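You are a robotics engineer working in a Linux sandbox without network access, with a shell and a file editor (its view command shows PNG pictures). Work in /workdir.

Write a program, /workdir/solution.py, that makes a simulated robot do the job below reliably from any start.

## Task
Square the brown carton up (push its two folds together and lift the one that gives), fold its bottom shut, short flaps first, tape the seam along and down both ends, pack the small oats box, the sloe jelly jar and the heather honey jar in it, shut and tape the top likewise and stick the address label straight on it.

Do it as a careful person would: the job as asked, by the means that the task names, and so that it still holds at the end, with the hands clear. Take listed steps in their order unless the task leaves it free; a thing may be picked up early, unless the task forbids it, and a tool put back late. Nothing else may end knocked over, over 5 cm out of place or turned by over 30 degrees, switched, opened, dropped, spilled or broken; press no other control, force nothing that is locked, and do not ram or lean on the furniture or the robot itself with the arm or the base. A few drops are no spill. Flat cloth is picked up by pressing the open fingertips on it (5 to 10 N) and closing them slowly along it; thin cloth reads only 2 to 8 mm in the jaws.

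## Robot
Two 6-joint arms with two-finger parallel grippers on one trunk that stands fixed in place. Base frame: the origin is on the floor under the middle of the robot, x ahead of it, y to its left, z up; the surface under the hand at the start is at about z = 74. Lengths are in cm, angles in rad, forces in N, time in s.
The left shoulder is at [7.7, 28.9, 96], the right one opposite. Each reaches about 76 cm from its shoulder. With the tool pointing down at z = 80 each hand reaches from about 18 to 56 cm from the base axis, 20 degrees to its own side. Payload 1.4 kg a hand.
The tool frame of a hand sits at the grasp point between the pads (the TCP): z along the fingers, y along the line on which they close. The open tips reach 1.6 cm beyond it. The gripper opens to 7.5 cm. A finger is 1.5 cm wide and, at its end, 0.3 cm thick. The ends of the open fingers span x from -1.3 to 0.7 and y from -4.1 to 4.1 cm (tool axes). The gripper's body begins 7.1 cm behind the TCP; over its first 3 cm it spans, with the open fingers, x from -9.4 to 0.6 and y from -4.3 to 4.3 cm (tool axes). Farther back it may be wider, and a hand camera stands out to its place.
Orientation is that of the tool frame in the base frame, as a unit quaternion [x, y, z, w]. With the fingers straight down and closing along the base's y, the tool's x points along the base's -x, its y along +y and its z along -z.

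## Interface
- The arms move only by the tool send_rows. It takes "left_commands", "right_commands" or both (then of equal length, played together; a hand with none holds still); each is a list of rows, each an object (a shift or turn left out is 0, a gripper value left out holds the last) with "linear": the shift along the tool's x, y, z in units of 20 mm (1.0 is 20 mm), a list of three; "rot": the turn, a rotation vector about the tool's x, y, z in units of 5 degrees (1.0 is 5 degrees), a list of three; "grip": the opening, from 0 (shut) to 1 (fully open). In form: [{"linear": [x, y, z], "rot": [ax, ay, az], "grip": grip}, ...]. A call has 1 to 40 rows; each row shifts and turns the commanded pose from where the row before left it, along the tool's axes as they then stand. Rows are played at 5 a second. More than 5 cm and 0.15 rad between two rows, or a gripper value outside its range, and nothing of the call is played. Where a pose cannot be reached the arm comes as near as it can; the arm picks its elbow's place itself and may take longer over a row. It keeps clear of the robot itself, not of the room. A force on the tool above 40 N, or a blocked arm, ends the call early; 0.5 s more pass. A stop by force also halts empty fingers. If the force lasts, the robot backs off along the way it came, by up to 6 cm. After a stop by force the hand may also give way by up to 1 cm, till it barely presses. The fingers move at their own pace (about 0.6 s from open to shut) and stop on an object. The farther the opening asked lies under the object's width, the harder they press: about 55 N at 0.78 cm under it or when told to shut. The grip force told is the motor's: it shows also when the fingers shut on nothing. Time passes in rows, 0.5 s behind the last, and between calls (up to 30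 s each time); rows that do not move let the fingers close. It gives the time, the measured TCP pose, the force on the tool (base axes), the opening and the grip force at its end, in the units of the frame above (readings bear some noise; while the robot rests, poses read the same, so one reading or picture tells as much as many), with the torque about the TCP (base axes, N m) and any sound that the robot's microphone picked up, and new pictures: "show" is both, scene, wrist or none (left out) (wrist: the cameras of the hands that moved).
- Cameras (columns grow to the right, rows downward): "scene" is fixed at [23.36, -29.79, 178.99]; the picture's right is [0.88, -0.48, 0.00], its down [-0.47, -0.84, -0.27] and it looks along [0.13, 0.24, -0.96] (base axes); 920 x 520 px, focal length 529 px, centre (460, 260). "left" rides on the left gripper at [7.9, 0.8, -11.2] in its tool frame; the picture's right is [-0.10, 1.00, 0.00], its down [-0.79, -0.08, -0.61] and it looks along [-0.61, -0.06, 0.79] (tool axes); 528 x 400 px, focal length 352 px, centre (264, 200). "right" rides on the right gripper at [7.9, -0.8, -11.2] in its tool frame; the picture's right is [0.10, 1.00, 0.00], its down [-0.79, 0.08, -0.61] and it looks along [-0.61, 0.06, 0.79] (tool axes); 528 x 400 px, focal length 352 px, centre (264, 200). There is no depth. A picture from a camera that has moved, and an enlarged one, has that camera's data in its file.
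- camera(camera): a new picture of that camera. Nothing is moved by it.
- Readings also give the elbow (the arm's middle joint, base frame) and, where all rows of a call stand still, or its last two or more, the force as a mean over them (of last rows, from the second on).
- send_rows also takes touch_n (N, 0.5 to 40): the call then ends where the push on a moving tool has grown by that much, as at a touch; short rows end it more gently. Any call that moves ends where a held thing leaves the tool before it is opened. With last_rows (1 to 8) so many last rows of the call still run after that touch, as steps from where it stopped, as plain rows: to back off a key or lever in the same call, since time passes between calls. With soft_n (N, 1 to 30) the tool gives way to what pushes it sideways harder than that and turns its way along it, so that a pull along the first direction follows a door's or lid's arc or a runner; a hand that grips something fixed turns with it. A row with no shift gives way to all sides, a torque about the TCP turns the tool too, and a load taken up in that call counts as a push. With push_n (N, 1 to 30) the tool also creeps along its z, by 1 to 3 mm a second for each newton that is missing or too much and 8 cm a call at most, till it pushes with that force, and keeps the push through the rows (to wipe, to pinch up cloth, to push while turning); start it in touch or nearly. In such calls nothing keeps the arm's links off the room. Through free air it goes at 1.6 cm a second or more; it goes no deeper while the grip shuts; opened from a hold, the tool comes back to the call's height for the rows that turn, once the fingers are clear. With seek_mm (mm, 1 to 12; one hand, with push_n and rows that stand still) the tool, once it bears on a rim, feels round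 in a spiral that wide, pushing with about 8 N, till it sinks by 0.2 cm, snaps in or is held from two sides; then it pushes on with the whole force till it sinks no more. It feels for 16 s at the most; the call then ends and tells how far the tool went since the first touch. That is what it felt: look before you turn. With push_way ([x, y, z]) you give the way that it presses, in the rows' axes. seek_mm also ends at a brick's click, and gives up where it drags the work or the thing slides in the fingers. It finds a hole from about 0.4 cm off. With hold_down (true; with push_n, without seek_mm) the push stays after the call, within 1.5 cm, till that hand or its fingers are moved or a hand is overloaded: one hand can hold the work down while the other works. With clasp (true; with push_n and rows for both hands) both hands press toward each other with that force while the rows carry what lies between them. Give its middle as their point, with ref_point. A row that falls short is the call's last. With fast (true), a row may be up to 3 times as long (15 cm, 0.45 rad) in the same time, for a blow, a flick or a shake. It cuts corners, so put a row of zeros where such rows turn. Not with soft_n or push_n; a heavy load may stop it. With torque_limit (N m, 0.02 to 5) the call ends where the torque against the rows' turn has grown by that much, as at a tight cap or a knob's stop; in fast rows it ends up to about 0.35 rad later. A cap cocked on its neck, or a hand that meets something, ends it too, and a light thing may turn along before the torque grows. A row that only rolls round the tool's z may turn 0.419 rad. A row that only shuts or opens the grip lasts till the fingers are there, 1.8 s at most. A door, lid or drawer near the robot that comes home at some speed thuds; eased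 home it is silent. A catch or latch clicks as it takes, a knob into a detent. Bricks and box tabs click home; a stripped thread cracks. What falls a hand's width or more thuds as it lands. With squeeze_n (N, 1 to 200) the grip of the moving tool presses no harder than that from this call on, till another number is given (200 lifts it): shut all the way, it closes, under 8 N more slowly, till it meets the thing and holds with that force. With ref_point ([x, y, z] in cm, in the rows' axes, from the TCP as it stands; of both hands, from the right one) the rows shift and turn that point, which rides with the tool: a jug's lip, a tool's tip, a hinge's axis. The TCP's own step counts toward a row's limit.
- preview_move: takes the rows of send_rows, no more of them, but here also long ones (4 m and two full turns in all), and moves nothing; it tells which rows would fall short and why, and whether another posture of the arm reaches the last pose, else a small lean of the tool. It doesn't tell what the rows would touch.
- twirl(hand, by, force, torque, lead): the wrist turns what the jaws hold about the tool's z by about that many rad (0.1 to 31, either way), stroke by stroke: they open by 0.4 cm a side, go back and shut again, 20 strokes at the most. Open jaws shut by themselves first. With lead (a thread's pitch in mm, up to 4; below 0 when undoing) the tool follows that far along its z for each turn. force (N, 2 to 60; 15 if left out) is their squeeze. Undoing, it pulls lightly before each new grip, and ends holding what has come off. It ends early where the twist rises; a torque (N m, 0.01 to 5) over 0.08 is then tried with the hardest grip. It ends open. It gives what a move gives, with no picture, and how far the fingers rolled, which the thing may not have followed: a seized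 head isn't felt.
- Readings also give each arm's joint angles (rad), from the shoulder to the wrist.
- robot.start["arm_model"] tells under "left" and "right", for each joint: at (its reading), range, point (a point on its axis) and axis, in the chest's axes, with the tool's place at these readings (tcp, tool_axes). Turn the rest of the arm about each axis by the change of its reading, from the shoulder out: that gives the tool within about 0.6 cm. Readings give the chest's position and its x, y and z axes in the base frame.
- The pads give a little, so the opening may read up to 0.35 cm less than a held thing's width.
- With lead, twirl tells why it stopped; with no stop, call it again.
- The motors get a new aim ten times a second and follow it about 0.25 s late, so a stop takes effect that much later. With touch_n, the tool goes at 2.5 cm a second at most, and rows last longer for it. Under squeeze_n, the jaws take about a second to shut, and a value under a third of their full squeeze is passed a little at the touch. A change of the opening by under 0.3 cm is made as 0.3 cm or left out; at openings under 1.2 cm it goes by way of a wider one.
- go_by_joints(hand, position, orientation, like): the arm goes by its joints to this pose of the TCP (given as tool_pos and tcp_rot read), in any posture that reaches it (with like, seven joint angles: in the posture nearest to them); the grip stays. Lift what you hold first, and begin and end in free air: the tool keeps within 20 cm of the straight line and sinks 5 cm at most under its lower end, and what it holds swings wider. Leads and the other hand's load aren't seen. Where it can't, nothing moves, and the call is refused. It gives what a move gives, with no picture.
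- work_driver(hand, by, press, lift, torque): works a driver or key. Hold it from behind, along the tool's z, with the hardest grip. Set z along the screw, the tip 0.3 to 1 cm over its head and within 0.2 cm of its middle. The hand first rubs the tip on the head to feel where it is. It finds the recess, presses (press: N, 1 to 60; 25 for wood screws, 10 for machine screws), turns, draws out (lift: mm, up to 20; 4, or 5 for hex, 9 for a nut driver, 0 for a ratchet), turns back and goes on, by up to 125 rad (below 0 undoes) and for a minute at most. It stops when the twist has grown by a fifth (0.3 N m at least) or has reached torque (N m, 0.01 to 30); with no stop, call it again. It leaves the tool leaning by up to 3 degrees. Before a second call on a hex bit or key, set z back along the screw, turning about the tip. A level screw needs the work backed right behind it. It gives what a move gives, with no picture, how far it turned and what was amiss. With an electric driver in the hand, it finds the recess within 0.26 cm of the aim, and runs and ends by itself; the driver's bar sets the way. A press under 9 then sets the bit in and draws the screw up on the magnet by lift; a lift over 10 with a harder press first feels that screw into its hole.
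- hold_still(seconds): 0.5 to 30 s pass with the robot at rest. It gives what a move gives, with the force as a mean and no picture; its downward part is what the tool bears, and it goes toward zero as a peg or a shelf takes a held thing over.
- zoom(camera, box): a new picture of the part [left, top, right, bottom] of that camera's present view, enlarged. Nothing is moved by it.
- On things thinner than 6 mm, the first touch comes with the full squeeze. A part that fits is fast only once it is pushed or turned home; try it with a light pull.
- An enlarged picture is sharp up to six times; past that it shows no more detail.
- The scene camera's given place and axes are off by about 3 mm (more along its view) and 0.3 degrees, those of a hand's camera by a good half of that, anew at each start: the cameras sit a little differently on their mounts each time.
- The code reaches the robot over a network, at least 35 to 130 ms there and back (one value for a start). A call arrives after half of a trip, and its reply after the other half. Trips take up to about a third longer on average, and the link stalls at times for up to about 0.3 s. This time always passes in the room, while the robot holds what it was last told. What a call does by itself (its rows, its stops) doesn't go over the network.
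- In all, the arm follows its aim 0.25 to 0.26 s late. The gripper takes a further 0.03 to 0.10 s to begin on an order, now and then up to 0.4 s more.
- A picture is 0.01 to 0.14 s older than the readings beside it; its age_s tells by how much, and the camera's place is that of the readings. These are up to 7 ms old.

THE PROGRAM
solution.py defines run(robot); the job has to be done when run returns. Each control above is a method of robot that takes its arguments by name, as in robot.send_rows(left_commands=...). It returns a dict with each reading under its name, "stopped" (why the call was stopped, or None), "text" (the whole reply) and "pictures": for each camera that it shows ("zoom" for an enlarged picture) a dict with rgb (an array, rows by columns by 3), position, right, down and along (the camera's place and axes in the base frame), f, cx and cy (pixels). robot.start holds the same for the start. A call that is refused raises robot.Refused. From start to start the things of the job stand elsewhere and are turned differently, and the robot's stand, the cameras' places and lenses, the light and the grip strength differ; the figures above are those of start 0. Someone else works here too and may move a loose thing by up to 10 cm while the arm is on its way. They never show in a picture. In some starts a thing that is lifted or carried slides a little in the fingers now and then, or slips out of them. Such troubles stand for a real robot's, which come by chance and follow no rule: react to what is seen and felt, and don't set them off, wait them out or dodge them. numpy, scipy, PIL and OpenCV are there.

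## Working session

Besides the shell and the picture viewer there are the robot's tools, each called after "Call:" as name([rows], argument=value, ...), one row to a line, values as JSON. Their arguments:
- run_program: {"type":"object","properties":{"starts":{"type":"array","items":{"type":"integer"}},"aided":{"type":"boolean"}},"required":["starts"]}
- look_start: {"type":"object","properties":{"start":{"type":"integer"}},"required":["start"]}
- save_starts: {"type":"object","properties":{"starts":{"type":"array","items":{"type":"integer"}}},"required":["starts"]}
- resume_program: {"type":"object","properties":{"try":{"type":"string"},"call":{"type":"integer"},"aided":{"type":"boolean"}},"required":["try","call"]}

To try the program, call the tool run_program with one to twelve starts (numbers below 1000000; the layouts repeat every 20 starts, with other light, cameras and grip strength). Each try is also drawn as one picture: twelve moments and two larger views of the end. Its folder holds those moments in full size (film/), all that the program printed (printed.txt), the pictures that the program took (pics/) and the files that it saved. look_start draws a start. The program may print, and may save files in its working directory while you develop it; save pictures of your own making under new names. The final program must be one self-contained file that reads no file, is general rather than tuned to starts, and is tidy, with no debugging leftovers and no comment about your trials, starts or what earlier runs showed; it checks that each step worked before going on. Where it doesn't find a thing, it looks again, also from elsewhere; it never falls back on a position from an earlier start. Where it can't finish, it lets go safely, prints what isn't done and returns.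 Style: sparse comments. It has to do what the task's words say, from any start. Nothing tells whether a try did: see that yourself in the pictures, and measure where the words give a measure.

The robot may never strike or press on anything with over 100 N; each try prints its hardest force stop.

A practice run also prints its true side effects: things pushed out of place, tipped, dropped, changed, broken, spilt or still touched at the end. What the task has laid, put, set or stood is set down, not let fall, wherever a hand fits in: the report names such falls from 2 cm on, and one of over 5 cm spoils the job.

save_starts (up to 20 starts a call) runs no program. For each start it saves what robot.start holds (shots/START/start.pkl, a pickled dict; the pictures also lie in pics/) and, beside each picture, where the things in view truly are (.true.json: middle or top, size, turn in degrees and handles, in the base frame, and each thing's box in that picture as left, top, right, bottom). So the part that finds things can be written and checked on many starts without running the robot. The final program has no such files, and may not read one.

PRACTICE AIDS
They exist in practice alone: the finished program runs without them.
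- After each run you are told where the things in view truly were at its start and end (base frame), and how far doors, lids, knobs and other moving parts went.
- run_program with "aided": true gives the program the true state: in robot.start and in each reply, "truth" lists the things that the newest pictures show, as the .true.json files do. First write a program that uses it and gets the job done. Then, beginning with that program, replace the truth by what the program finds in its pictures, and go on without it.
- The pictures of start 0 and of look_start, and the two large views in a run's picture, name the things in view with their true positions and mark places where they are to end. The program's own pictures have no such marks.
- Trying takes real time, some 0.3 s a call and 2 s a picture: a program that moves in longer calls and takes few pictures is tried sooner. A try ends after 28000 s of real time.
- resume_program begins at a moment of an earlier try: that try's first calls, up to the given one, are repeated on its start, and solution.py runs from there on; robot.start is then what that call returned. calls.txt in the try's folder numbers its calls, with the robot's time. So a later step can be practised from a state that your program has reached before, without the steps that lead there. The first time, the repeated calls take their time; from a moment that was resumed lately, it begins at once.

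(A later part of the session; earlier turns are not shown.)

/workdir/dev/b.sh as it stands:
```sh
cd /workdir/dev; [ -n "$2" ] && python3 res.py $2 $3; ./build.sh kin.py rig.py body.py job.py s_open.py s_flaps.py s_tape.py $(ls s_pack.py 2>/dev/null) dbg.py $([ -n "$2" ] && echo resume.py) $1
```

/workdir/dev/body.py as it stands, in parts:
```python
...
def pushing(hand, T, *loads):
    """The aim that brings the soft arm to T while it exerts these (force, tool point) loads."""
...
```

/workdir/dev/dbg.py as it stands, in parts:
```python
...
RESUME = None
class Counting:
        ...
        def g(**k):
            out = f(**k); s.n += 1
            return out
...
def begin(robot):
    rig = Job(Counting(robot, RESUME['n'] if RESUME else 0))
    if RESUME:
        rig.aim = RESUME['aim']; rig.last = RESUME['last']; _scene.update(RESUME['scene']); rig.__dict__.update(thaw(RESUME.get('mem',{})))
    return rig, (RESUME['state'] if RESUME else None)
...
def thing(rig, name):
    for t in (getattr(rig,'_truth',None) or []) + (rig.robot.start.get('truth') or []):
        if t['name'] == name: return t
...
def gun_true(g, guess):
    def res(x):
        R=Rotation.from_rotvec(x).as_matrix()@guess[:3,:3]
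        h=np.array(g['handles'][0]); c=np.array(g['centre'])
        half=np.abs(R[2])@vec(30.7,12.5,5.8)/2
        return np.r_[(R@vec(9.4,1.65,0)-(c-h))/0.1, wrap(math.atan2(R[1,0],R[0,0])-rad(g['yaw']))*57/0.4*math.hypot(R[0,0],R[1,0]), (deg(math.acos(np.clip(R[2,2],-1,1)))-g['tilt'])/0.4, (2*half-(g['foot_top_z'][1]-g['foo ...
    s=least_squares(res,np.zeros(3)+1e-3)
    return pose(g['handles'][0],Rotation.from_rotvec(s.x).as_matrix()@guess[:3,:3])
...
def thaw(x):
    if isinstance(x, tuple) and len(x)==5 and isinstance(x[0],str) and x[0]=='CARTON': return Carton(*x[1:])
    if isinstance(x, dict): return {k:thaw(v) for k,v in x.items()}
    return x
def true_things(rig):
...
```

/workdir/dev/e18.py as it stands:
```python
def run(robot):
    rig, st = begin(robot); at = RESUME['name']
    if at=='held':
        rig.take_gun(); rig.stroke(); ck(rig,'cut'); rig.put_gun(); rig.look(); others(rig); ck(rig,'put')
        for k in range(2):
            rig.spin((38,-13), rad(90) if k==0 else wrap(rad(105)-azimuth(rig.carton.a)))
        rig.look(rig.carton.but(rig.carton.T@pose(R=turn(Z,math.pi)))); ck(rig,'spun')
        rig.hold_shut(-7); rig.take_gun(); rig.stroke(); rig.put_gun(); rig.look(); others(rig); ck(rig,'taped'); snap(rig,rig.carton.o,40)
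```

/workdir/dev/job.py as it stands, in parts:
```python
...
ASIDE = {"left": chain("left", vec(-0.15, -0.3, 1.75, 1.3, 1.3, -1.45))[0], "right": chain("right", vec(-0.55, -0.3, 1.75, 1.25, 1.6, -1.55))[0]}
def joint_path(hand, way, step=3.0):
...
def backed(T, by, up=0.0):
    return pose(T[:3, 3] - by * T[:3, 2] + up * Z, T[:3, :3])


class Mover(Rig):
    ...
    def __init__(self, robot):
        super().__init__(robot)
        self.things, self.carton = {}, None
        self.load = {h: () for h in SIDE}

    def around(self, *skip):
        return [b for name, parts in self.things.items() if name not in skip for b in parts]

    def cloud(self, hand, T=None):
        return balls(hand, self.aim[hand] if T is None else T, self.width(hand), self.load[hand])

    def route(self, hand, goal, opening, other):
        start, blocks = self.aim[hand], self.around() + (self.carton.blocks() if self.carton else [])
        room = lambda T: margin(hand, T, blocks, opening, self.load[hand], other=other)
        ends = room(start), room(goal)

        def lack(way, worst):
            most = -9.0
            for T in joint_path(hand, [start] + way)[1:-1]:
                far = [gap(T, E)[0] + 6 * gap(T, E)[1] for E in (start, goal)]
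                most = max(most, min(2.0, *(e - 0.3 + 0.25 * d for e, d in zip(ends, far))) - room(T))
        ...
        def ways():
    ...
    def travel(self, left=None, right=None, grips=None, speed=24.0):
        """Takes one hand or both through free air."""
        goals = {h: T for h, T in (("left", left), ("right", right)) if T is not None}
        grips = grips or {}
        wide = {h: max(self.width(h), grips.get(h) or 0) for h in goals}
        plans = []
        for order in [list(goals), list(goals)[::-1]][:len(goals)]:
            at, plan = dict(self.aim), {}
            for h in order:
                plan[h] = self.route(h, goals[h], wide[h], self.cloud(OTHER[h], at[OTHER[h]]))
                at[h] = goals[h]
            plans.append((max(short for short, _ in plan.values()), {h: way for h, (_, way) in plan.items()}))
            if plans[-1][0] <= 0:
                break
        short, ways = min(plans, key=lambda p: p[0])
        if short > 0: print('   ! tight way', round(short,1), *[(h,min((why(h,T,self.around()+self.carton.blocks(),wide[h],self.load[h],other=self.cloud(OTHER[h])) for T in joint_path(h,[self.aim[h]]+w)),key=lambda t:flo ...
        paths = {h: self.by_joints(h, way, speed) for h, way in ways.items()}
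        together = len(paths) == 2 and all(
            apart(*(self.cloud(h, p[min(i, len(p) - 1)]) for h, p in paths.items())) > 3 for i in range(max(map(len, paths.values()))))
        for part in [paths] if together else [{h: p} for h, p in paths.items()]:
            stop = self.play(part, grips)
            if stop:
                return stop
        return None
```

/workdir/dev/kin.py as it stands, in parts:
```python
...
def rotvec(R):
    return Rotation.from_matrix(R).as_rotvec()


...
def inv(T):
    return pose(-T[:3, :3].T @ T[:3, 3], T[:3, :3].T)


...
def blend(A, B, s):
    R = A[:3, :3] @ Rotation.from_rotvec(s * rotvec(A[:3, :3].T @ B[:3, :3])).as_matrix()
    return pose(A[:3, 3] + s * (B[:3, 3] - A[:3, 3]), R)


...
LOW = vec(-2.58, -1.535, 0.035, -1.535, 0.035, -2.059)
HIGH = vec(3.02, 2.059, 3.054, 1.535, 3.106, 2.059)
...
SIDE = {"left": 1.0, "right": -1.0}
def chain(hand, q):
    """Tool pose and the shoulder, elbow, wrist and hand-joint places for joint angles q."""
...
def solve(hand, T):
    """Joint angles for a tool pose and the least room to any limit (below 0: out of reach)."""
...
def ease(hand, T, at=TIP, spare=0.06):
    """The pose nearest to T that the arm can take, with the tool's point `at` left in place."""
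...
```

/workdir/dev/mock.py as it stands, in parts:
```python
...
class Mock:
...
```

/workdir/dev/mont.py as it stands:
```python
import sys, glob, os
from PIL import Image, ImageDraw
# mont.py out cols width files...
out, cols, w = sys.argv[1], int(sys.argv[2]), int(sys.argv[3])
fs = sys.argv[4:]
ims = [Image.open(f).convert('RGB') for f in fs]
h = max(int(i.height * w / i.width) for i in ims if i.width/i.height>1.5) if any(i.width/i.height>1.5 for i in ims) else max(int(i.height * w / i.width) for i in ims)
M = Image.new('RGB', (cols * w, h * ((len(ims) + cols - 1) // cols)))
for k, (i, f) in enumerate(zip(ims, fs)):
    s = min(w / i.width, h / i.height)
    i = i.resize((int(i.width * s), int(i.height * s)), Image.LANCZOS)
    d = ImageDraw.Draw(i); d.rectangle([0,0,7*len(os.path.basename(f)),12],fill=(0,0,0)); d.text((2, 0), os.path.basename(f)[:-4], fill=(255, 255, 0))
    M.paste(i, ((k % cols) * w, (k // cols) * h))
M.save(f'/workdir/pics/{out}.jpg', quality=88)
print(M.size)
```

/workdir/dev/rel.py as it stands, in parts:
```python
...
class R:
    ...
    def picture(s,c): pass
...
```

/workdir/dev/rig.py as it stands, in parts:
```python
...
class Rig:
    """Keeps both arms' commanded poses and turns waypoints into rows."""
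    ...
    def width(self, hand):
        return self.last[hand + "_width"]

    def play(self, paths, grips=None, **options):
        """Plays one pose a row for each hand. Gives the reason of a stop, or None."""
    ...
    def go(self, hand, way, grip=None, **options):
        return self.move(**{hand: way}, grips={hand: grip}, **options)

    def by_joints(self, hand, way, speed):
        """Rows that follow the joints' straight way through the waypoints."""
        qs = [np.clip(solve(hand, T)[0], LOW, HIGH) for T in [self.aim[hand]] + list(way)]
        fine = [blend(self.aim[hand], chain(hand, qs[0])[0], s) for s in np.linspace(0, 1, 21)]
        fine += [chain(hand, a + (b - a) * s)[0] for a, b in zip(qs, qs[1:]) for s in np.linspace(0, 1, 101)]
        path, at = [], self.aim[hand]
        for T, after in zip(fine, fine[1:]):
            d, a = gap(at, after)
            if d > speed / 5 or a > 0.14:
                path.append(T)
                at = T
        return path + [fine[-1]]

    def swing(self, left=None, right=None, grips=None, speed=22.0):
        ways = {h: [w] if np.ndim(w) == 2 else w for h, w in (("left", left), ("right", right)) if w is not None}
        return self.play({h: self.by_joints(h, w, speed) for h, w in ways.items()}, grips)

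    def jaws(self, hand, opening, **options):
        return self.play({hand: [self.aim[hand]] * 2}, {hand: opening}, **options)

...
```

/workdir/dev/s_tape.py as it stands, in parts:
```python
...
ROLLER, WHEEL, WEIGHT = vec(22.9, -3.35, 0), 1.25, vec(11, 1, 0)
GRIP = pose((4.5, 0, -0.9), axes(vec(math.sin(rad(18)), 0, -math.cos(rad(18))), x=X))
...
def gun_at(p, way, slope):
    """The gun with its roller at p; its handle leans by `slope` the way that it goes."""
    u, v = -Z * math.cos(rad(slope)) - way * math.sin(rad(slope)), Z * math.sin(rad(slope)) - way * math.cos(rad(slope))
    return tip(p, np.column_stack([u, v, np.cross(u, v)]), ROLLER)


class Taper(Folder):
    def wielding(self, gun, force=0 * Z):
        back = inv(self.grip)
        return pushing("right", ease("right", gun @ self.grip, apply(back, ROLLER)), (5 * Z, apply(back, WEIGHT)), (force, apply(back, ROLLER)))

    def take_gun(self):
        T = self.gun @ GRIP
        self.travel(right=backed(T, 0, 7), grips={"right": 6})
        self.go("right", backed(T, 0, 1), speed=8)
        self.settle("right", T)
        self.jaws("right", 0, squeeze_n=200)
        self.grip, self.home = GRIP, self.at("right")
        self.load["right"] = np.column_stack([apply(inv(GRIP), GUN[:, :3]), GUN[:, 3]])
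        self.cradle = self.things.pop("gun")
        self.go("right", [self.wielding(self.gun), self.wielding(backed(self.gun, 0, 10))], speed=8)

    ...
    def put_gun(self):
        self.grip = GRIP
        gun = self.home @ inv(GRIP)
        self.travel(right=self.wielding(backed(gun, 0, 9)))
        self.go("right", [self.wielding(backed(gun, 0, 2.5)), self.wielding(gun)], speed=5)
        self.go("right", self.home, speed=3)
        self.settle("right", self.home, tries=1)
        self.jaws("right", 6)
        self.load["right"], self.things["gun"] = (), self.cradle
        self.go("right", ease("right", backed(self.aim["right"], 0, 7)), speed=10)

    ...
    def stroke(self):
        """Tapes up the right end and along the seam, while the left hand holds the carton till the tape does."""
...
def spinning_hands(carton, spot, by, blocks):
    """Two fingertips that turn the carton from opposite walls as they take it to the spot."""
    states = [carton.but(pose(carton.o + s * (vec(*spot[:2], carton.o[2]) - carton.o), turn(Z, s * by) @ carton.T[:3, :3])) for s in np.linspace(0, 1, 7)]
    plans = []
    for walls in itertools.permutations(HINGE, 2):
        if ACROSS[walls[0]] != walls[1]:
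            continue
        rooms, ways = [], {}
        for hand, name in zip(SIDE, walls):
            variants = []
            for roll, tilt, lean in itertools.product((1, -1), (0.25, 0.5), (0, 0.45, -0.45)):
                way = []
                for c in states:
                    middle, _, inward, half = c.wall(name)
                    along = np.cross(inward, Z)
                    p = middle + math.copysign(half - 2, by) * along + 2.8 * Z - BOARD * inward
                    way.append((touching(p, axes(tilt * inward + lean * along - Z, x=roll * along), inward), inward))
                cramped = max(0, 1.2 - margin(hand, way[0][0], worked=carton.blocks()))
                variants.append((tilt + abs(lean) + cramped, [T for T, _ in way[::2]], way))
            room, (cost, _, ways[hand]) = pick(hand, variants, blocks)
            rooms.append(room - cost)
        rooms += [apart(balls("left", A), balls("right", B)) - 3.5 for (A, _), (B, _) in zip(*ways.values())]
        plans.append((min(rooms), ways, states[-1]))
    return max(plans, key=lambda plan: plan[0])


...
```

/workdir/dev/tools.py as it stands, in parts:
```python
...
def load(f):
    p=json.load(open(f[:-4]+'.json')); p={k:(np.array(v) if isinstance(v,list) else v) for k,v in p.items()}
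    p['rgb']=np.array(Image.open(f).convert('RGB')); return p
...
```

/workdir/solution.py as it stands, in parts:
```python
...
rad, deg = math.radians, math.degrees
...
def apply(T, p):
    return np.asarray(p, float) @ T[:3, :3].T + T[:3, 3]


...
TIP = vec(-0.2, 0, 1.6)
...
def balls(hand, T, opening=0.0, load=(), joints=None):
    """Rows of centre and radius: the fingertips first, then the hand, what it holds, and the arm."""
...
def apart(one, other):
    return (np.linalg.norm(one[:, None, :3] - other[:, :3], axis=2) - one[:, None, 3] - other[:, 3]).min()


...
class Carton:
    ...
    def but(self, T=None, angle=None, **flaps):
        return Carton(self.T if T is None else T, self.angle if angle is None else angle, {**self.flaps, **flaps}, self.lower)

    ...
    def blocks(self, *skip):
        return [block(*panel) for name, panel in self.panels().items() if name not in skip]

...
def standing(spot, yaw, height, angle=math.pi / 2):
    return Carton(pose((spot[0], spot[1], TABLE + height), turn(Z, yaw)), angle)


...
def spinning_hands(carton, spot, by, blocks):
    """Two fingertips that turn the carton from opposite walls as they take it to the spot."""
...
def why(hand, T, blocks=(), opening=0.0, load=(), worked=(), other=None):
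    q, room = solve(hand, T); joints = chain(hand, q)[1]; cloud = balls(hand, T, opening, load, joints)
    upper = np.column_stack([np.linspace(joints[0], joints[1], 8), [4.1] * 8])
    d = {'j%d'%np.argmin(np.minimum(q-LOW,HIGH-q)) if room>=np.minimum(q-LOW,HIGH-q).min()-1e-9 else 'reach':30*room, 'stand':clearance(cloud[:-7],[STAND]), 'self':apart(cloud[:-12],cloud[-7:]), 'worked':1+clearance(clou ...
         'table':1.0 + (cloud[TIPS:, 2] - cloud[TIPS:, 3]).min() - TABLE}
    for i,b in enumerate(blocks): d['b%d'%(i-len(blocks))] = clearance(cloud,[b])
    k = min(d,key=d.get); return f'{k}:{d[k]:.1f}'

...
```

```bash
cd /workdir/dev; cat > s5.py <<'EOF'
import sys; sys.path.insert(0,'/workdir')
from solution import *
for h in (12.6,5.45):
  for yaw,by in ((-78,90),(12,90),(-78,-90),(-168,-90),(-78,60),(-18,60),(42,60),(-78,-60),(-138,-60),(-198,-60)):
    c=standing((38,-13),rad(yaw),h).but(front=1.57,back=1.57,left=1.57,right=1.57)
    r,w,_=spinning_hands(c,(38,-13),rad(by),[])
    print(h,yaw,by,round(r,1),*[(k,np.round(apply(v[0][0],TIP)[:2]).tolist(),min((why(k,T,worked=c.blocks() if i==0 else ()) for i,(T,_) in enumerate(v)),key=lambda t:float(t.split(':')[1]))) for k,v in w.items()], round(min(apart(balls("left", A), balls("right", B)) for (A, _), (B, _) in zip(*w.values())),1))
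EOF
python3 s5.py
```

```text
12.6 -78 90 -0.6 ('left', [44.0, -3.0], 'reach:0.7') ('right', [32.0, -23.0], 'worked:2.7') 15.0
12.6 12 90 -8.4 ('left', [27.0, -7.0], 'reach:-5.0') ('right', [49.0, -19.0], 'j3:-7.7') -4.8
12.6 -78 -90 -15.2 ('left', [28.0, -6.0], 'j5:-4.3') ('right', [48.0, -20.0], 'j3:-6.9') 5.0
12.6 -168 -90 -24.1 ('left', [25.0, -10.0], 'j5:-3.8') ('right', [51.0, -16.0], 'j3:-11.3') 0.2
12.6 -78 60 -0.6 ('left', [44.0, -3.0], 'reach:0.7') ('right', [32.0, -23.0], 'worked:2.7') 16.5
12.6 -18 60 1.3 ('left', [32.0, -2.0], 'worked:1.8') ('right', [44.0, -24.0], 'worked:2.7') 5.2
12.6 42 60 1.3 ('left', [43.0, -1.0], 'worked:2.7') ('right', [33.0, -25.0], 'worked:2.7') 20.2
12.6 -78 -60 -12.5 ('left', [41.0, -0.0], 'reach:-11.8') ('right', [35.0, -26.0], 'worked:1.8') 18.7
12.6 -138 -60 1.1 ('left', [39.0, -1.0], 'worked:3.1') ('right', [37.0, -25.0], 'worked:1.8') 15.2
12.6 -198 -60 -0.6 ('left', [29.0, -4.0], 'j5:0.5') ('right', [47.0, -22.0], 'worked:2.7') 9.0
5.45 -78 90 1.3 ('left', [44.0, -3.0], 'worked:2.7') ('right', [32.0, -23.0], 'worked:2.7') 15.8
5.45 12 90 -9.7 ('left', [27.0, -7.0], 'reach:-0.2') ('right', [49.0, -19.0], 'worked:2.7') -6.2
5.45 -78 -90 -4.6 ('left', [28.0, -6.0], 'j5:-4.3') ('right', [48.0, -20.0], 'worked:1.8') 5.4
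5.45 -168 -90 -16.4 ('left', [25.0, -10.0], 'j5:-3.8') ('right', [51.0, -16.0], 'j3:-7.5') 1.1
5.45 -78 60 1.3 ('left', [44.0, -3.0], 'worked:2.7') ('right', [32.0, -23.0], 'worked:2.7') 16.5
5.45 -18 60 1.3 ('left', [32.0, -2.0], 'worked:1.8') ('right', [44.0, -24.0], 'worked:2.7') 7.5
5.45 42 60 1.3 ('left', [43.0, -1.0], 'worked:2.7') ('right', [33.0, -25.0], 'worked:2.7') 20.6
5.45 -78 -60 1.8 ('left', [28.0, -6.0], 'worked:1.8') ('right', [48.0, -20.0], 'worked:1.8') 5.4
5.45 -138 -60 1.3 ('left', [39.0, -1.0], 'worked:2.7') ('right', [37.0, -25.0], 'worked:1.8') 13.1
5.45 -198 -60 -0.6 ('left', [29.0, -4.0], 'j5:0.5') ('right', [47.0, -22.0], 'worked:1.8') 6.8
```

```bash
cd /workdir/dev; sed -i 's/for k in range(2):/for k in range(3):/; s/rad(90) if k==0 else wrap(rad(105)-azimuth(rig.carton.a))/(rad(105)-azimuth(rig.carton.a))\/(3-k)/' e18.py; sed -i 's/itertools.product((1, -1), (0.25, 0.5), (0, 0.45, -0.45))/itertools.product((1, -1), (0.2, 0.45, 0.7), (0, 0.45, -0.45))/' s_tape.py; ./b.sh e18.py 53 held; python3 mock.py 7 | tail
```

```text
053_start7 call 113
built
   spin 0.6880303490225529
   spin 0.9401964657593194
   spin 1.35
   hold 2.0 [-0.22  0.84 -0.5 ]
mock time 155 calls 64
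```

Call:
resume_program(try="053_start7", call=113, aided=true)

```text
start 7: the program crashed; ended at 189 s after 7 calls; force stops 0; side effects: parcel back bottom is still touched; parcel front bottom is still touched; picture: runs/061_start7/film.png
truly, at the start (base frame, cm): brown carton middle [38.3, -16.7, 74.2], turned -110.0 degrees; small oats box middle [46.3, 27.3, 75.8], turned 80.0 degrees; brown carton inside top [34.1, -15.2, 81.8], turned -110.0 degrees; sloe jelly jar middle [28.2, 15.1, 77.1], turned -118.0 degrees; heather honey jar middle [23.0, 27.1, 77.1], turned 69.0 degrees; address label middle [45.1, 9.6, 81.5], turned -124.0 degrees; brown carton left bottom flap middle [31.5, -10.5, 74.8], turned to 0.0 degrees (shut 90.0, open 0.0); brown carton front bottom flap middle [29.9, -13.7, 74.2], turned to 0.0 degrees (shut 90.0, open 0.0); brown carton left wall middle [39.5, -13.4, 74.8], turned to 2.0 degrees (shut 90.0, open 0.0); label feeder middle [47.3, 8.1, 77.7], turned -124.0 degrees; brown carton back bottom flap middle [24.8, -27.8, 75.1], turned to 0.0 degrees (shut 90.0, open 0.0); brown carton back wall middle [33.2, -30.8, 75.1], turned to 178.0 degrees (shut 90.0, open 0.0); brown carton left top flap middle [47.5, -16.3, 74.8], turned to 0.0 degrees (shut 90.0, open 0.0); brown carton front top flap middle [46.6, -19.7, 74.2], turned to 0.0 degrees (shut 90.0, open 0.0); brown carton back top flap middle [41.6, -33.8, 75.1], turned to 0.0 degrees (shut 90.0, open 0.0)
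truly, at the end (base frame, cm): brown carton middle [30.6, -15.0, 86.6], turned -80.0 degrees; small oats box middle [46.3, 27.3, 75.8], turned 80.0 degrees; brown carton inside top [38.1, -13.8, 91.1], turned -80.0 degrees; sloe jelly jar middle [28.2, 15.1, 77.1], turned -118.0 degrees; address label middle [45.1, 9.6, 81.5], turned -124.0 degrees; brown carton left bottom flap middle [36.9, -6.6, 91.3], turned to 89.7 degrees (shut 90.0, open 0.0); brown carton left wall middle [36.3, -2.8, 86.6], turned to 89.0 degrees (shut 90.0, open 0.0); brown carton front bottom flap middle [34.3, -14.4, 92.3], turned to 81.4 degrees (shut 90.0, open 0.0); brown carton back bottom flap middle [42.0, -13.3, 92.2], turned to 82.5 degrees (shut 90.0, open 0.0); brown carton back wall middle [45.8, -12.7, 86.6], turned to 91.0 degrees (shut 90.0, open 0.0); brown carton left top flap middle [36.3, -2.8, 78.2], turned to -1.2 degrees (shut 90.0, open 0.0); brown carton right bottom flap middle [39.5, -21.2, 90.7], turned to 99.7 degrees (shut 90.0, open 0.0); brown carton front top flap middle [30.6, -15.0, 77.8], turned to 0.6 degrees (shut 90.0, open 0.0); brown carton right wall middle [40.1, -24.9, 86.6], turned to 89.0 degrees (shut 90.0, open 0.0); label feeder middle [47.3, 8.1, 77.7], turned -124.0 degrees; red tape gun middle [50.0, -60.0, 76.9], turned 50.0 degrees
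truly, parts that move: brown carton left bottom flap turns from 90 (shut) to 0 (open) degrees: 0 at the start, 0 to 99.8 on the way, 89.7 at the end; brown carton front bottom flap turns from 90 (shut) to 0 (open) degrees: 0 at the start, 0 to 90.8 on the way, 81.4 at the end; brown carton left wall turns from 90 (shut) to 0 (open) degrees: 2 at the start, 2 to 89.2 on the way, 89 at the end; brown carton back bottom flap turns from 90 (shut) to 0 (open) degrees: 0 at the start, 0 to 90.9 on the way, 82.5 at the end; brown carton back wall turns from 90 (shut) to 0 (open) degrees: 178 at the start, 90.8 to 178 on the way, 91 at the end; brown carton left top flap turns from 90 (shut) to 0 (open) degrees: 0 at the start, -1.3 to 0 on the way, -1.2 at the end; brown carton front top flap turns from 90 (shut) to 0 (open) degrees: 0 at the start, 0 to 0.9 on the way, 0.6 at the end; brown carton back top flap turns from 90 (shut) to 0 (open) degrees: 0 at the start, 0 to 0 on the way, 0 at the end
ine 88, in _run_code
  File "solution.py", line 1208, in run
    rig.take_gun(); rig.stroke(); ck(rig,'cut'); rig.put_gun(); rig.look(); others(rig); ck(rig,'put')
                    ~~~~~~~~~~^^
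  File "solution.py", line 929, in stroke
    self.travel(right=self.wielding(gun_at(c.o + (end + 4) * c.a + low * c.u, -c.a, -8))); self.sight_gun('start')
                                                                                           ~~~~~~~~~~~~~~^^^^^^^^^
  File "solution.py", line 1199, in sight_gun
    g = thing(self,'red tape gun'); T = gun_true(g, self.at('right')@inv(self.grip))
                                        ~~~~~~~~^^^^^^^^^^^^^^^^^^^^^^^^^^^^^^^^^^^^
  File "solution.py", line 1106, in gun_true
    s=least_squares(res,np.zeros(3)+1e-3)
    return func(*args, **kwargs)
    vector_fun = VectorFunction(
        fun_wrapped,
    ...<6 lines>...
        workers=workers
    )
    self._update_fun()
    ~~~~~~~~~~~~~~~~^^
    self.f = self.fun_wrapped(xp_copy(self.x))
             ~~~~~~~~~~~~~~~~^^^^^^^^^^^^^^^^^
    return np.atleast_1d(self.fun(x))
                         ~~~~~~~~^^^
    return self.f(x, *self.args, **self.kwargs)
           ~~~~~~^^^^^^^^^^^^^^^^^^^^^^^^^^^^^^
  File "solution.py", line 1103, in res
    h=np.array(g['handles'][0]); c=np.array(g['centre'])
               ~^^^^^^^^^^^
TypeError: 'NoneType' object is not subscriptable
```

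```bash
cd /workdir/runs/061_start7; head -c 900 printed.txt; tail -9 calls.txt; grep -h "red tape gun" ../053_start7/printed.txt | head -3; python3 - <<'EOF'
import json
for t in json.load(open('/workdir/shots/7/pics/000_scene.true.json'))['things']:
    if 'gun' in t['name']: print(t)
EOF
cd /workdir/dev; python3 mont.py z 3 420 ../runs/061_start7/film/{00,03,05,07,09,11}*
```

```text
   ~ 189.0 ['heard: rip, snap, thud']
   ! stop at 189.0 stopped in row 22 (right hand): the held thing left the tool; the commanded pose is now the measured one 
Traceback (most recent call last):
  File "solution.py", line 1208, in run
    rig.take_gun(); rig.stroke(); ck(rig,'cut'); rig.put_gun(); rig.look(); others(rig); ck(rig,'put')
                    ~~~~~~~~~~^^
  File "solution.py", line 929, in stroke
    self.travel(right=self.wielding(gun_at(c.o + (end + 4) * c.a + low * c.u, -c.a, -8))); self.sight_gun('start')
                                                                                           ~~~~~~~~~~~~~~^^^^^^^^^
  File "solution.py", line 1199, in s112 168.6 s send_rows
113 168.7 s camera
114 176.8 s send_rows
115 178.2 s send_rows
116 179.1 s send_rows
117 180.8 s send_rows
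118 183.4 s send_rows
119 189.0 s send_rows
120 189.2 s camera
(1260, 524)
```

View /workdir/pics/z.jpg

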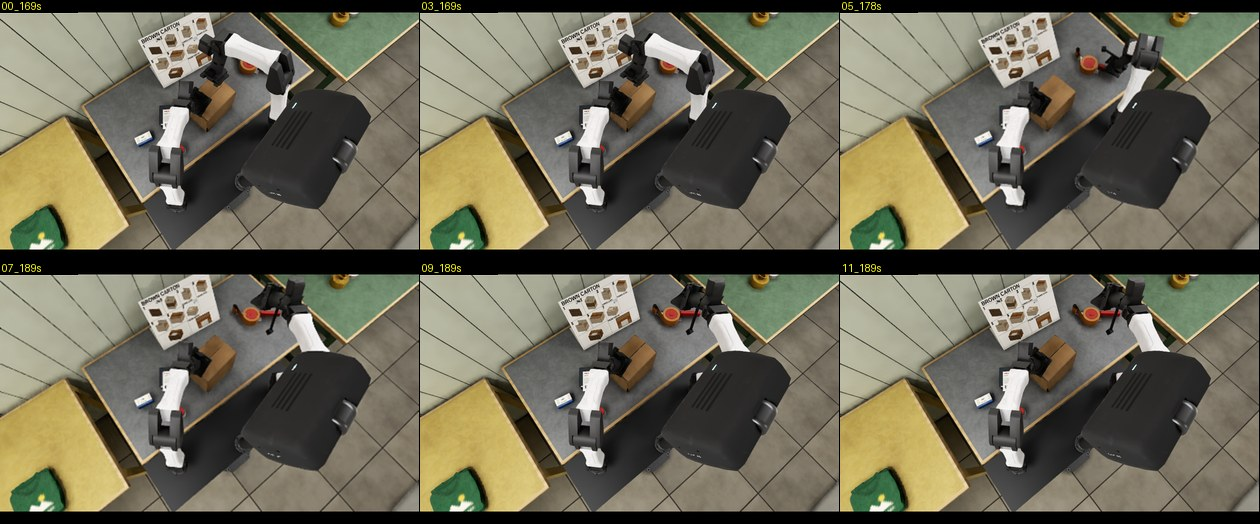

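```bash
cd /workdir/dev; cat > t4.py <<'EOF'
import sys; sys.path.insert(0,'/workdir')
sys.argv=['x']
import mock; sol=mock.sol; import numpy as np
m=mock.Mock(7); sol.QUIET=True
rig,_=sol.begin(m); rig.take_gun(); c=rig.carton
old=sol.Rig.play
def pl(self,paths,grips=None,**o):
    for i,T in enumerate(paths['right']):
        if i%3==0: print(i,sol.apply(T@sol.inv(sol.GRIP),sol.ROLLER),sol.why('right',T,rig.around()+c.blocks(),2.2,rig.load['right']))
    raise SystemExit
sol.Rig.play=pl
rig.stroke()
EOF
python3 t4.py
```

```text
0 [ 58.47 -52.03  95.63] j5:6.4
3 [ 57.13 -44.08 100.51] b-13:13.1
6 [ 54.3  -36.84 102.38] b-3:15.1
9 [ 50.43 -31.03 102.4 ] b-8:12.1
12 [ 46.34 -27.16 100.89] b-8:8.0
15 [ 42.8  -25.39  98.43] b-8:5.0
18 [ 40.46 -25.6   95.76] b-8:2.8
21 [ 39.66 -27.37  93.68] b-11:2.4
24 [ 40.43 -30.08  92.94] b-3:4.7
```

```bash
cd /workdir/dev; python3 - <<'EOF'
s=open('rig.py').read()
s=s.replace('''    def by_joints(self, hand, way, speed):
        """Rows that follow the joints' straight way through the waypoints."""
        qs = [np.clip(solve(hand, T)[0], LOW, HIGH) for T in [self.aim[hand]] + list(way)]
        fine = [blend(self.aim[hand], chain(hand, qs[0])[0], s) for s in np.linspace(0, 1, 21)]
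        fine += [chain(hand, a + (b - a) * s)[0] for a, b in zip(qs, qs[1:]) for s in np.linspace(0, 1, 101)]
        path, at = [], self.aim[hand]
''','''    def by_joints(self, hand, way, speed):
        """Rows that follow the joints' straight way through the waypoints."""
        qs = [np.clip(solve(hand, T)[0], LOW, HIGH) for T in way]
        fine = [blend(way[0], chain(hand, qs[0])[0], s) for s in np.linspace(0, 1, 21)]
        fine += [chain(hand, a + (b - a) * s)[0] for a, b in zip(qs, qs[1:]) for s in np.linspace(0, 1, 101)]
        path, at = [], way[0]
''')
i,j=s.index('    def swing('),s.index('    def jaws(')
s=s[:i]+s[j:]
open('rig.py','w').write(s)
s=open('job.py').read()
s=s.replace('''        self.load = {h: () for h in SIDE}
''','''        self.load, self.weight = {h: () for h in SIDE}, {h: () for h in SIDE}
''')
s=s.replace('''        return balls(hand, self.aim[hand] if T is None else T, self.width(hand), self.load[hand])
''','''        return balls(hand, self.at(hand) if T is None else T, self.width(hand), self.load[hand])

    def bearing(self, hand, T, *loads):
        return pushing(hand, T, *self.weight[hand], *loads) if self.weight[hand] or loads else T
''')
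s=s.replace("start, blocks = self.aim[hand], self.around()","start, blocks = self.at(hand), self.around()")
s=s.replace("at, plan = dict(self.aim), {}","at, plan = {h: self.at(h) for h in SIDE}, {}")
s=s.replace("paths = {h: self.by_joints(h, way, speed) for h, way in ways.items()}","paths = {h: self.by_joints(h, [self.at(h)] + way, speed) for h, way in ways.items()}")
s=s.replace("stop = self.play(part, grips)","stop = self.play({h: [self.bearing(h, T) for T in p] for h, p in part.items()}, grips)")
s=s.replace("joint_path(h,[self.aim[h]]+w)","joint_path(h,[self.at(h)]+w)")
open('job.py','w').write(s)
s=open('s_tape.py').read()
s=s.replace('''        back = inv(self.grip)
        return pushing("right", ease("right", gun @ self.grip, apply(back, ROLLER)), (5 * Z, apply(back, WEIGHT)), (force, apply(back, ROLLER)))
''','''        roller = apply(inv(self.grip), ROLLER)
        return self.bearing("right", ease("right", gun @ self.grip, roller), (force, roller))
''')
s=s.replace('''        self.cradle =''','''        self.weight["right"] = [(5 * Z, apply(inv(GRIP), WEIGHT))]
        self.cradle =''')
s=s.replace('self.travel(right=self.wielding(backed(gun, 0, 9)))','self.travel(right=backed(self.home, 0, 9))')
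s=s.replace('self.load["right"], self.things["gun"] = (), self.cradle','self.load["right"], self.weight["right"], self.things["gun"] = (), (), self.cradle')
s=s.replace('self.travel(right=self.wielding(gun_at(c.o + (end + 4) * c.a + low * c.u, -c.a, -8)))','self.travel(right=gun_at(c.o + (end + 6) * c.a + low * c.u, -c.a, -8) @ self.grip)')
open('s_tape.py','w').write(s)
s=open('dbg.py').read()
s=s.replace("rig.__dict__.update(thaw(RESUME.get('mem',{})))","rig.__dict__.update(thaw(RESUME.get('mem',{})))")
open('dbg.py','w').write(s)
EOF
./b.sh e18.py 53 held; python3 mock.py 7 | tail
```

```text
053_start7 call 113
built
   spin 0.6880303490225529
   spin 0.9401964657593194
   spin 1.35
   hold 2.0 [-0.22  0.84 -0.5 ]
mock time 157 calls 64
```

Call:
resume_program(try="053_start7", call=113, aided=true)

```text
start 7: the program crashed; ended at 188 s after 7 calls; force stops 0; side effects: parcel back bottom is still touched; parcel front bottom is still touched; picture: runs/062_start7/film.png
truly, at the start (base frame, cm): brown carton middle [38.3, -16.7, 74.2], turned -110.0 degrees; small oats box middle [46.3, 27.3, 75.8], turned 80.0 degrees; brown carton inside top [34.1, -15.2, 81.8], turned -110.0 degrees; sloe jelly jar middle [28.2, 15.1, 77.1], turned -118.0 degrees; heather honey jar middle [23.0, 27.1, 77.1], turned 69.0 degrees; address label middle [45.1, 9.6, 81.5], turned -124.0 degrees; brown carton left bottom flap middle [31.5, -10.5, 74.8], turned to 0.0 degrees (shut 90.0, open 0.0); brown carton front bottom flap middle [29.9, -13.7, 74.2], turned to 0.0 degrees (shut 90.0, open 0.0); brown carton left wall middle [39.5, -13.4, 74.8], turned to 2.0 degrees (shut 90.0, open 0.0); label feeder middle [47.3, 8.1, 77.7], turned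 -124.0 degrees; brown carton back bottom flap middle [24.8, -27.8, 75.1], turned to 0.0 degrees (shut 90.0, open 0.0); brown carton back wall middle [33.2, -30.8, 75.1], turned to 178.0 degrees (shut 90.0, open 0.0); brown carton left top flap middle [47.5, -16.3, 74.8], turned to 0.0 degrees (shut 90.0, open 0.0); brown carton front top flap middle [46.6, -19.7, 74.2], turned to 0.0 degrees (shut 90.0, open 0.0); brown carton back top flap middle [41.6, -33.8, 75.1], turned to 0.0 degrees (shut 90.0, open 0.0)
truly, at the end (base frame, cm): brown carton middle [30.5, -15.1, 86.6], turned -81.0 degrees; small oats box middle [46.3, 27.3, 75.8], turned 80.0 degrees; brown carton inside top [38.1, -13.8, 91.1], turned -81.0 degrees; sloe jelly jar middle [28.2, 15.1, 77.1], turned -118.0 degrees; address label middle [45.1, 9.6, 81.5], turned -124.0 degrees; brown carton left bottom flap middle [36.9, -6.7, 91.3], turned to 89.8 degrees (shut 90.0, open 0.0); brown carton left wall middle [36.3, -2.9, 86.6], turned to 89.0 degrees (shut 90.0, open 0.0); brown carton front bottom flap middle [34.2, -14.5, 92.3], turned to 81.4 degrees (shut 90.0, open 0.0); brown carton back bottom flap middle [42.0, -13.4, 92.2], turned to 82.5 degrees (shut 90.0, open 0.0); brown carton back wall middle [45.7, -12.8, 86.6], turned to 91.0 degrees (shut 90.0, open 0.0); brown carton left top flap middle [36.3, -2.8, 78.2], turned to -1.3 degrees (shut 90.0, open 0.0); brown carton right bottom flap middle [39.4, -21.3, 90.7], turned to 99.7 degrees (shut 90.0, open 0.0); brown carton front top flap middle [30.5, -15.1, 77.8], turned to 0.6 degrees (shut 90.0, open 0.0); brown carton right wall middle [39.9, -25.0, 86.6], turned to 89.0 degrees (shut 90.0, open 0.0); label feeder middle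 [47.3, 8.1, 77.7], turned -124.0 degrees; red tape gun middle [58.8, -47.9, 76.9], turned 94.0 degrees
truly, parts that move: brown carton left bottom flap turns from 90 (shut) to 0 (open) degrees: 0 at the start, 0 to 99.8 on the way, 89.8 at the end; brown carton front bottom flap turns from 90 (shut) to 0 (open) degrees: 0 at the start, 0 to 90.8 on the way, 81.4 at the end; brown carton left wall turns from 90 (shut) to 0 (open) degrees: 2 at the start, 2 to 89.2 on the way, 89 at the end; brown carton back bottom flap turns from 90 (shut) to 0 (open) degrees: 0 at the start, 0 to 90.9 on the way, 82.5 at the end; brown carton back wall turns from 90 (shut) to 0 (open) degrees: 178 at the start, 90.8 to 178 on the way, 91 at the end; brown carton left top flap turns from 90 (shut) to 0 (open) degrees: 0 at the start, -1.3 to 0 on the way, -1.3 at the end; brown carton front top flap turns from 90 (shut) to 0 (open) degrees: 0 at the start, 0 to 0.9 on the way, 0.6 at the end; brown carton back top flap turns from 90 (shut) to 0 (open) degrees: 0 at the start, 0 to 0 on the way, 0 at the end
y>", line 88, in _run_code
  File "solution.py", line 1208, in run
    rig.take_gun(); rig.stroke(); ck(rig,'cut'); rig.put_gun(); rig.look(); others(rig); ck(rig,'put')
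                    ~~~~~~~~~~^^
  File "solution.py", line 929, in stroke
    self.travel(right=gun_at(c.o + (end + 6) * c.a + low * c.u, -c.a, -8) @ self.grip); self.sight_gun('start')
                                                                                        ~~~~~~~~~~~~~~^^^^^^^^^
  File "solution.py", line 1199, in sight_gun
    g = thing(self,'red tape gun'); T = gun_true(g, self.at('right')@inv(self.grip))
                                        ~~~~~~~~^^^^^^^^^^^^^^^^^^^^^^^^^^^^^^^^^^^^
  File "solution.py", line 1106, in gun_true
    s=least_squares(res,np.zeros(3)+1e-3)
    return func(*args, **kwargs)
    vector_fun = VectorFunction(
        fun_wrapped,
    ...<6 lines>...
        workers=workers
    )
    self._update_fun()
    ~~~~~~~~~~~~~~~~^^
    self.f = self.fun_wrapped(xp_copy(self.x))
             ~~~~~~~~~~~~~~~~^^^^^^^^^^^^^^^^^
    return np.atleast_1d(self.fun(x))
                         ~~~~~~~~^^^
    return self.f(x, *self.args, **self.kwargs)
           ~~~~~~^^^^^^^^^^^^^^^^^^^^^^^^^^^^^^
  File "solution.py", line 1103, in res
    h=np.array(g['handles'][0]); c=np.array(g['centre'])
               ~^^^^^^^^^^^
TypeError: 'NoneType' object is not subscriptable
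```

```bash
cd /workdir/runs/062_start7; head -3 printed.txt; ls film; grep -h -i "gun\|ready" ../053_start7/printed.txt | cut -c1-250| head; grep -n "take_gun" -A12 ../053_start7/solution.py | head -16; python3 - <<'EOF'
import pickle,numpy as np
np.set_printoptions(precision=2,suppress=True)
l=pickle.load(open('log.pkl','rb'))[-1]; print(l['last']['text'][:1500])
EOF
cd /workdir/dev; python3 mont.py z 2 640 ../runs/062_start7/film/{06,07,08,09}*
```

```text
   ~ 187.4 ['heard: thud']
   ! stop at 187.4 stopped in row 16 (right hand): the held thing left the tool; the commanded pose is now the measured one 
Traceback (most recent call last):
00_169s.png
01_169s.png
02_169s.png
03_169s.png
04_178s.png
05_178s.png
06_187s.png
07_187s.png
08_188s.png
09_188s.png
10_188s.png
11_188s.png
[183.3] gun | l [35.7 -3.7 92.6] e[ 4.3 -5.4  7.7] r20.2 F[-1  2 21] w5.02 | r [ 39.9 -55.9  85.5] e[-1.5  0.3 -2.8] r5.8 F[-1  2 -6] w2.18
[189.6] ready | l [35.7 -3.7 92.6] e[ 4.3 -5.4  7.7] r20.2 F[-2  2 21] w5.02 | r [ 42.4 -34.6 105.3] e[-1.   0.1 -2.7] r7.1 F[ 2 -3 -1] w2.18
-- ck gun call 121
887:    def take_gun(self):
888-        T = self.gun @ GRIP
889-        self.travel(right=backed(T, 0, 7), grips={"right": 6})
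890-        self.go("right", backed(T, 0, 1), speed=8)
891-        self.settle("right", T)
892-        self.jaws("right", 0, squeeze_n=200)
893-        self.grip, self.home = GRIP, self.gun
894-        self.load["right"] = np.column_stack([apply(inv(GRIP), GUN[:, :3]), GUN[:, 3]])
895-        del self.things["gun"]
896-        self.go("right", [self.wielding(self.gun), self.wielding(backed(self.gun, 0, 10))], speed=8)
897-
898-
899-import pickle, os
--
1138:        rig.take_gun(); show(rig,'gun'); c=rig.look()
1139-        rig.travel(right=rig.wielding(gun_at(c.o+16*c.a,-c.a,-8))); show(rig,'ready'); rig.look(); ck(rig,'gun'); snap(rig,c.o+8*c.a,45); rig.picture('left')
time: 187.4
left_tool_pos: [36.37, -4.82, 93.91]
left_tcp_rot: [0.603, 0.716, -0.226, 0.268]
left_contact_force: [-1.3, 0.4, 2.4]
left_ft_torque: [-0.05, -0.03, -0.02]
left_width: 5.04
left_grip_force: 1.2
left_joint angles: [0.754, 0.351, 0.0, 1.676, 0.508, 1.166, -0.517]
left_elbow: [14.0, 22.4, 120.81]
right_tool_pos: [44.04, -44.41, 104.69]
right_tcp_rot: [0.508, 0.742, 0.274, 0.341]
right_contact_force: [-0.2, 0.3, 0.1]
right_ft_torque: [0.02, 0.01, 0.0]
right_width: 0.0
right_grip_force: 39.1
right_joint angles: [-0.642, 0.012, 0.0, 1.843, 0.524, 1.028, 0.78]
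right_elbow: [7.81, -31.4, 122.42]
right joints allow a turn about the tool's z of: [1.222, -2.967]
chest position: [-0.01, -0.0, 96.01]
chest axes: [[1.0, 0.0, 0.0001], [0.0, 1.0, 0.0], [-0.0001, 0.0, 1.0]]
heard: thud
stopped in row 16 (right hand): the held thing left the tool; the commanded pose is now the measured one
(1280, 800)
```

View /workdir/pics/z.jpg

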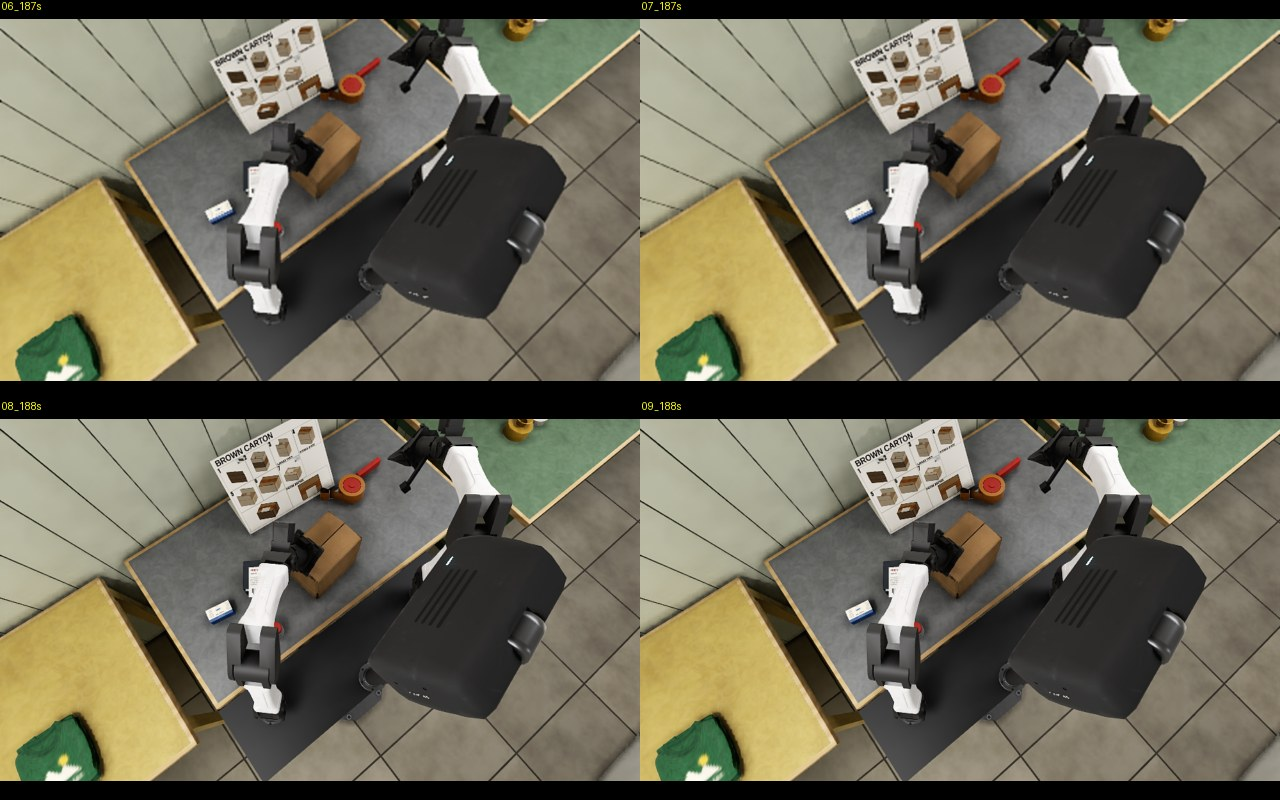

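```bash
cd /workdir/dev; cat > e19.py <<'EOF'
def run(robot):
    rig, st = begin(robot)
    rig.travel(left=ASIDE['left'],right=ASIDE['right']); rig.picture('scene'); true_things(rig)
    c = standing((38,-13),rad(-75),12.6); M=c.T[:3,:3].T
    def sight(tag):
        rig.picture('scene'); g=thing(rig,'red tape gun')
        if rig.width('right')<1 or not g: print(tag,'lost',g and (g['centre'],g['yaw'],g['tilt'])); return False
        N=rig.at('right')@inv(GRIP); T=gun_true(g,N); D=inv(N)@T
        print(f"{tag} dp{np.round(apply(D,GRIP[:3,3])-GRIP[:3,3],1)} dr{np.round(np.degrees(rotvec(D[:3,:3])))} roller{np.round(M@(apply(N,ROLLER)-apply(T,ROLLER)),1)}",end='; '); return True
    for k in range(4):
        rig.take_gun(); print(f"\n{k} g{rig.last['right_grip_force']}",end=' ')
        if not sight('up'): return
        rig.travel(right=gun_at(c.o+18*c.a,-c.a,-8)@GRIP)
        if not sight('wall'): return
        rig.go('right',rig.wielding(gun_at(c.o-5*c.a+6.7*Z,-c.a,5)))
        if not sight('top'): return
        rig.put_gun(); rig.travel(right=ASIDE['right']); rig.picture('scene'); true_things(rig)
EOF
sed -i "s/self.around()+self.carton.blocks(),wide/self.around()+(self.carton.blocks() if self.carton else []),wide/" job.py; ./b.sh e19.py; python3 mock.py 2 | tail -3
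```

```text
builtTraceback (most recent call last):
  File "/workdir/dev/mock.py", line 44, in <module>
    m = Mock(int(sys.argv[1]), start); sol.run(m); print('mock time', round(m.t), 'calls', m.n)
                                       ~~~~~~~^^^
  File "/workdir/solution.py", line 1213, in run
    rig.take_gun(); print(f"\n{k} g{rig.last['right_grip_force']}",end=' ')
    ~~~~~~~~~~~~^^
  File "/workdir/solution.py", line 895, in take_gun
    T = self.gun @ GRIP
        ^^^^^^^^
AttributeError: 'Job' object has no attribute 'gun'
```

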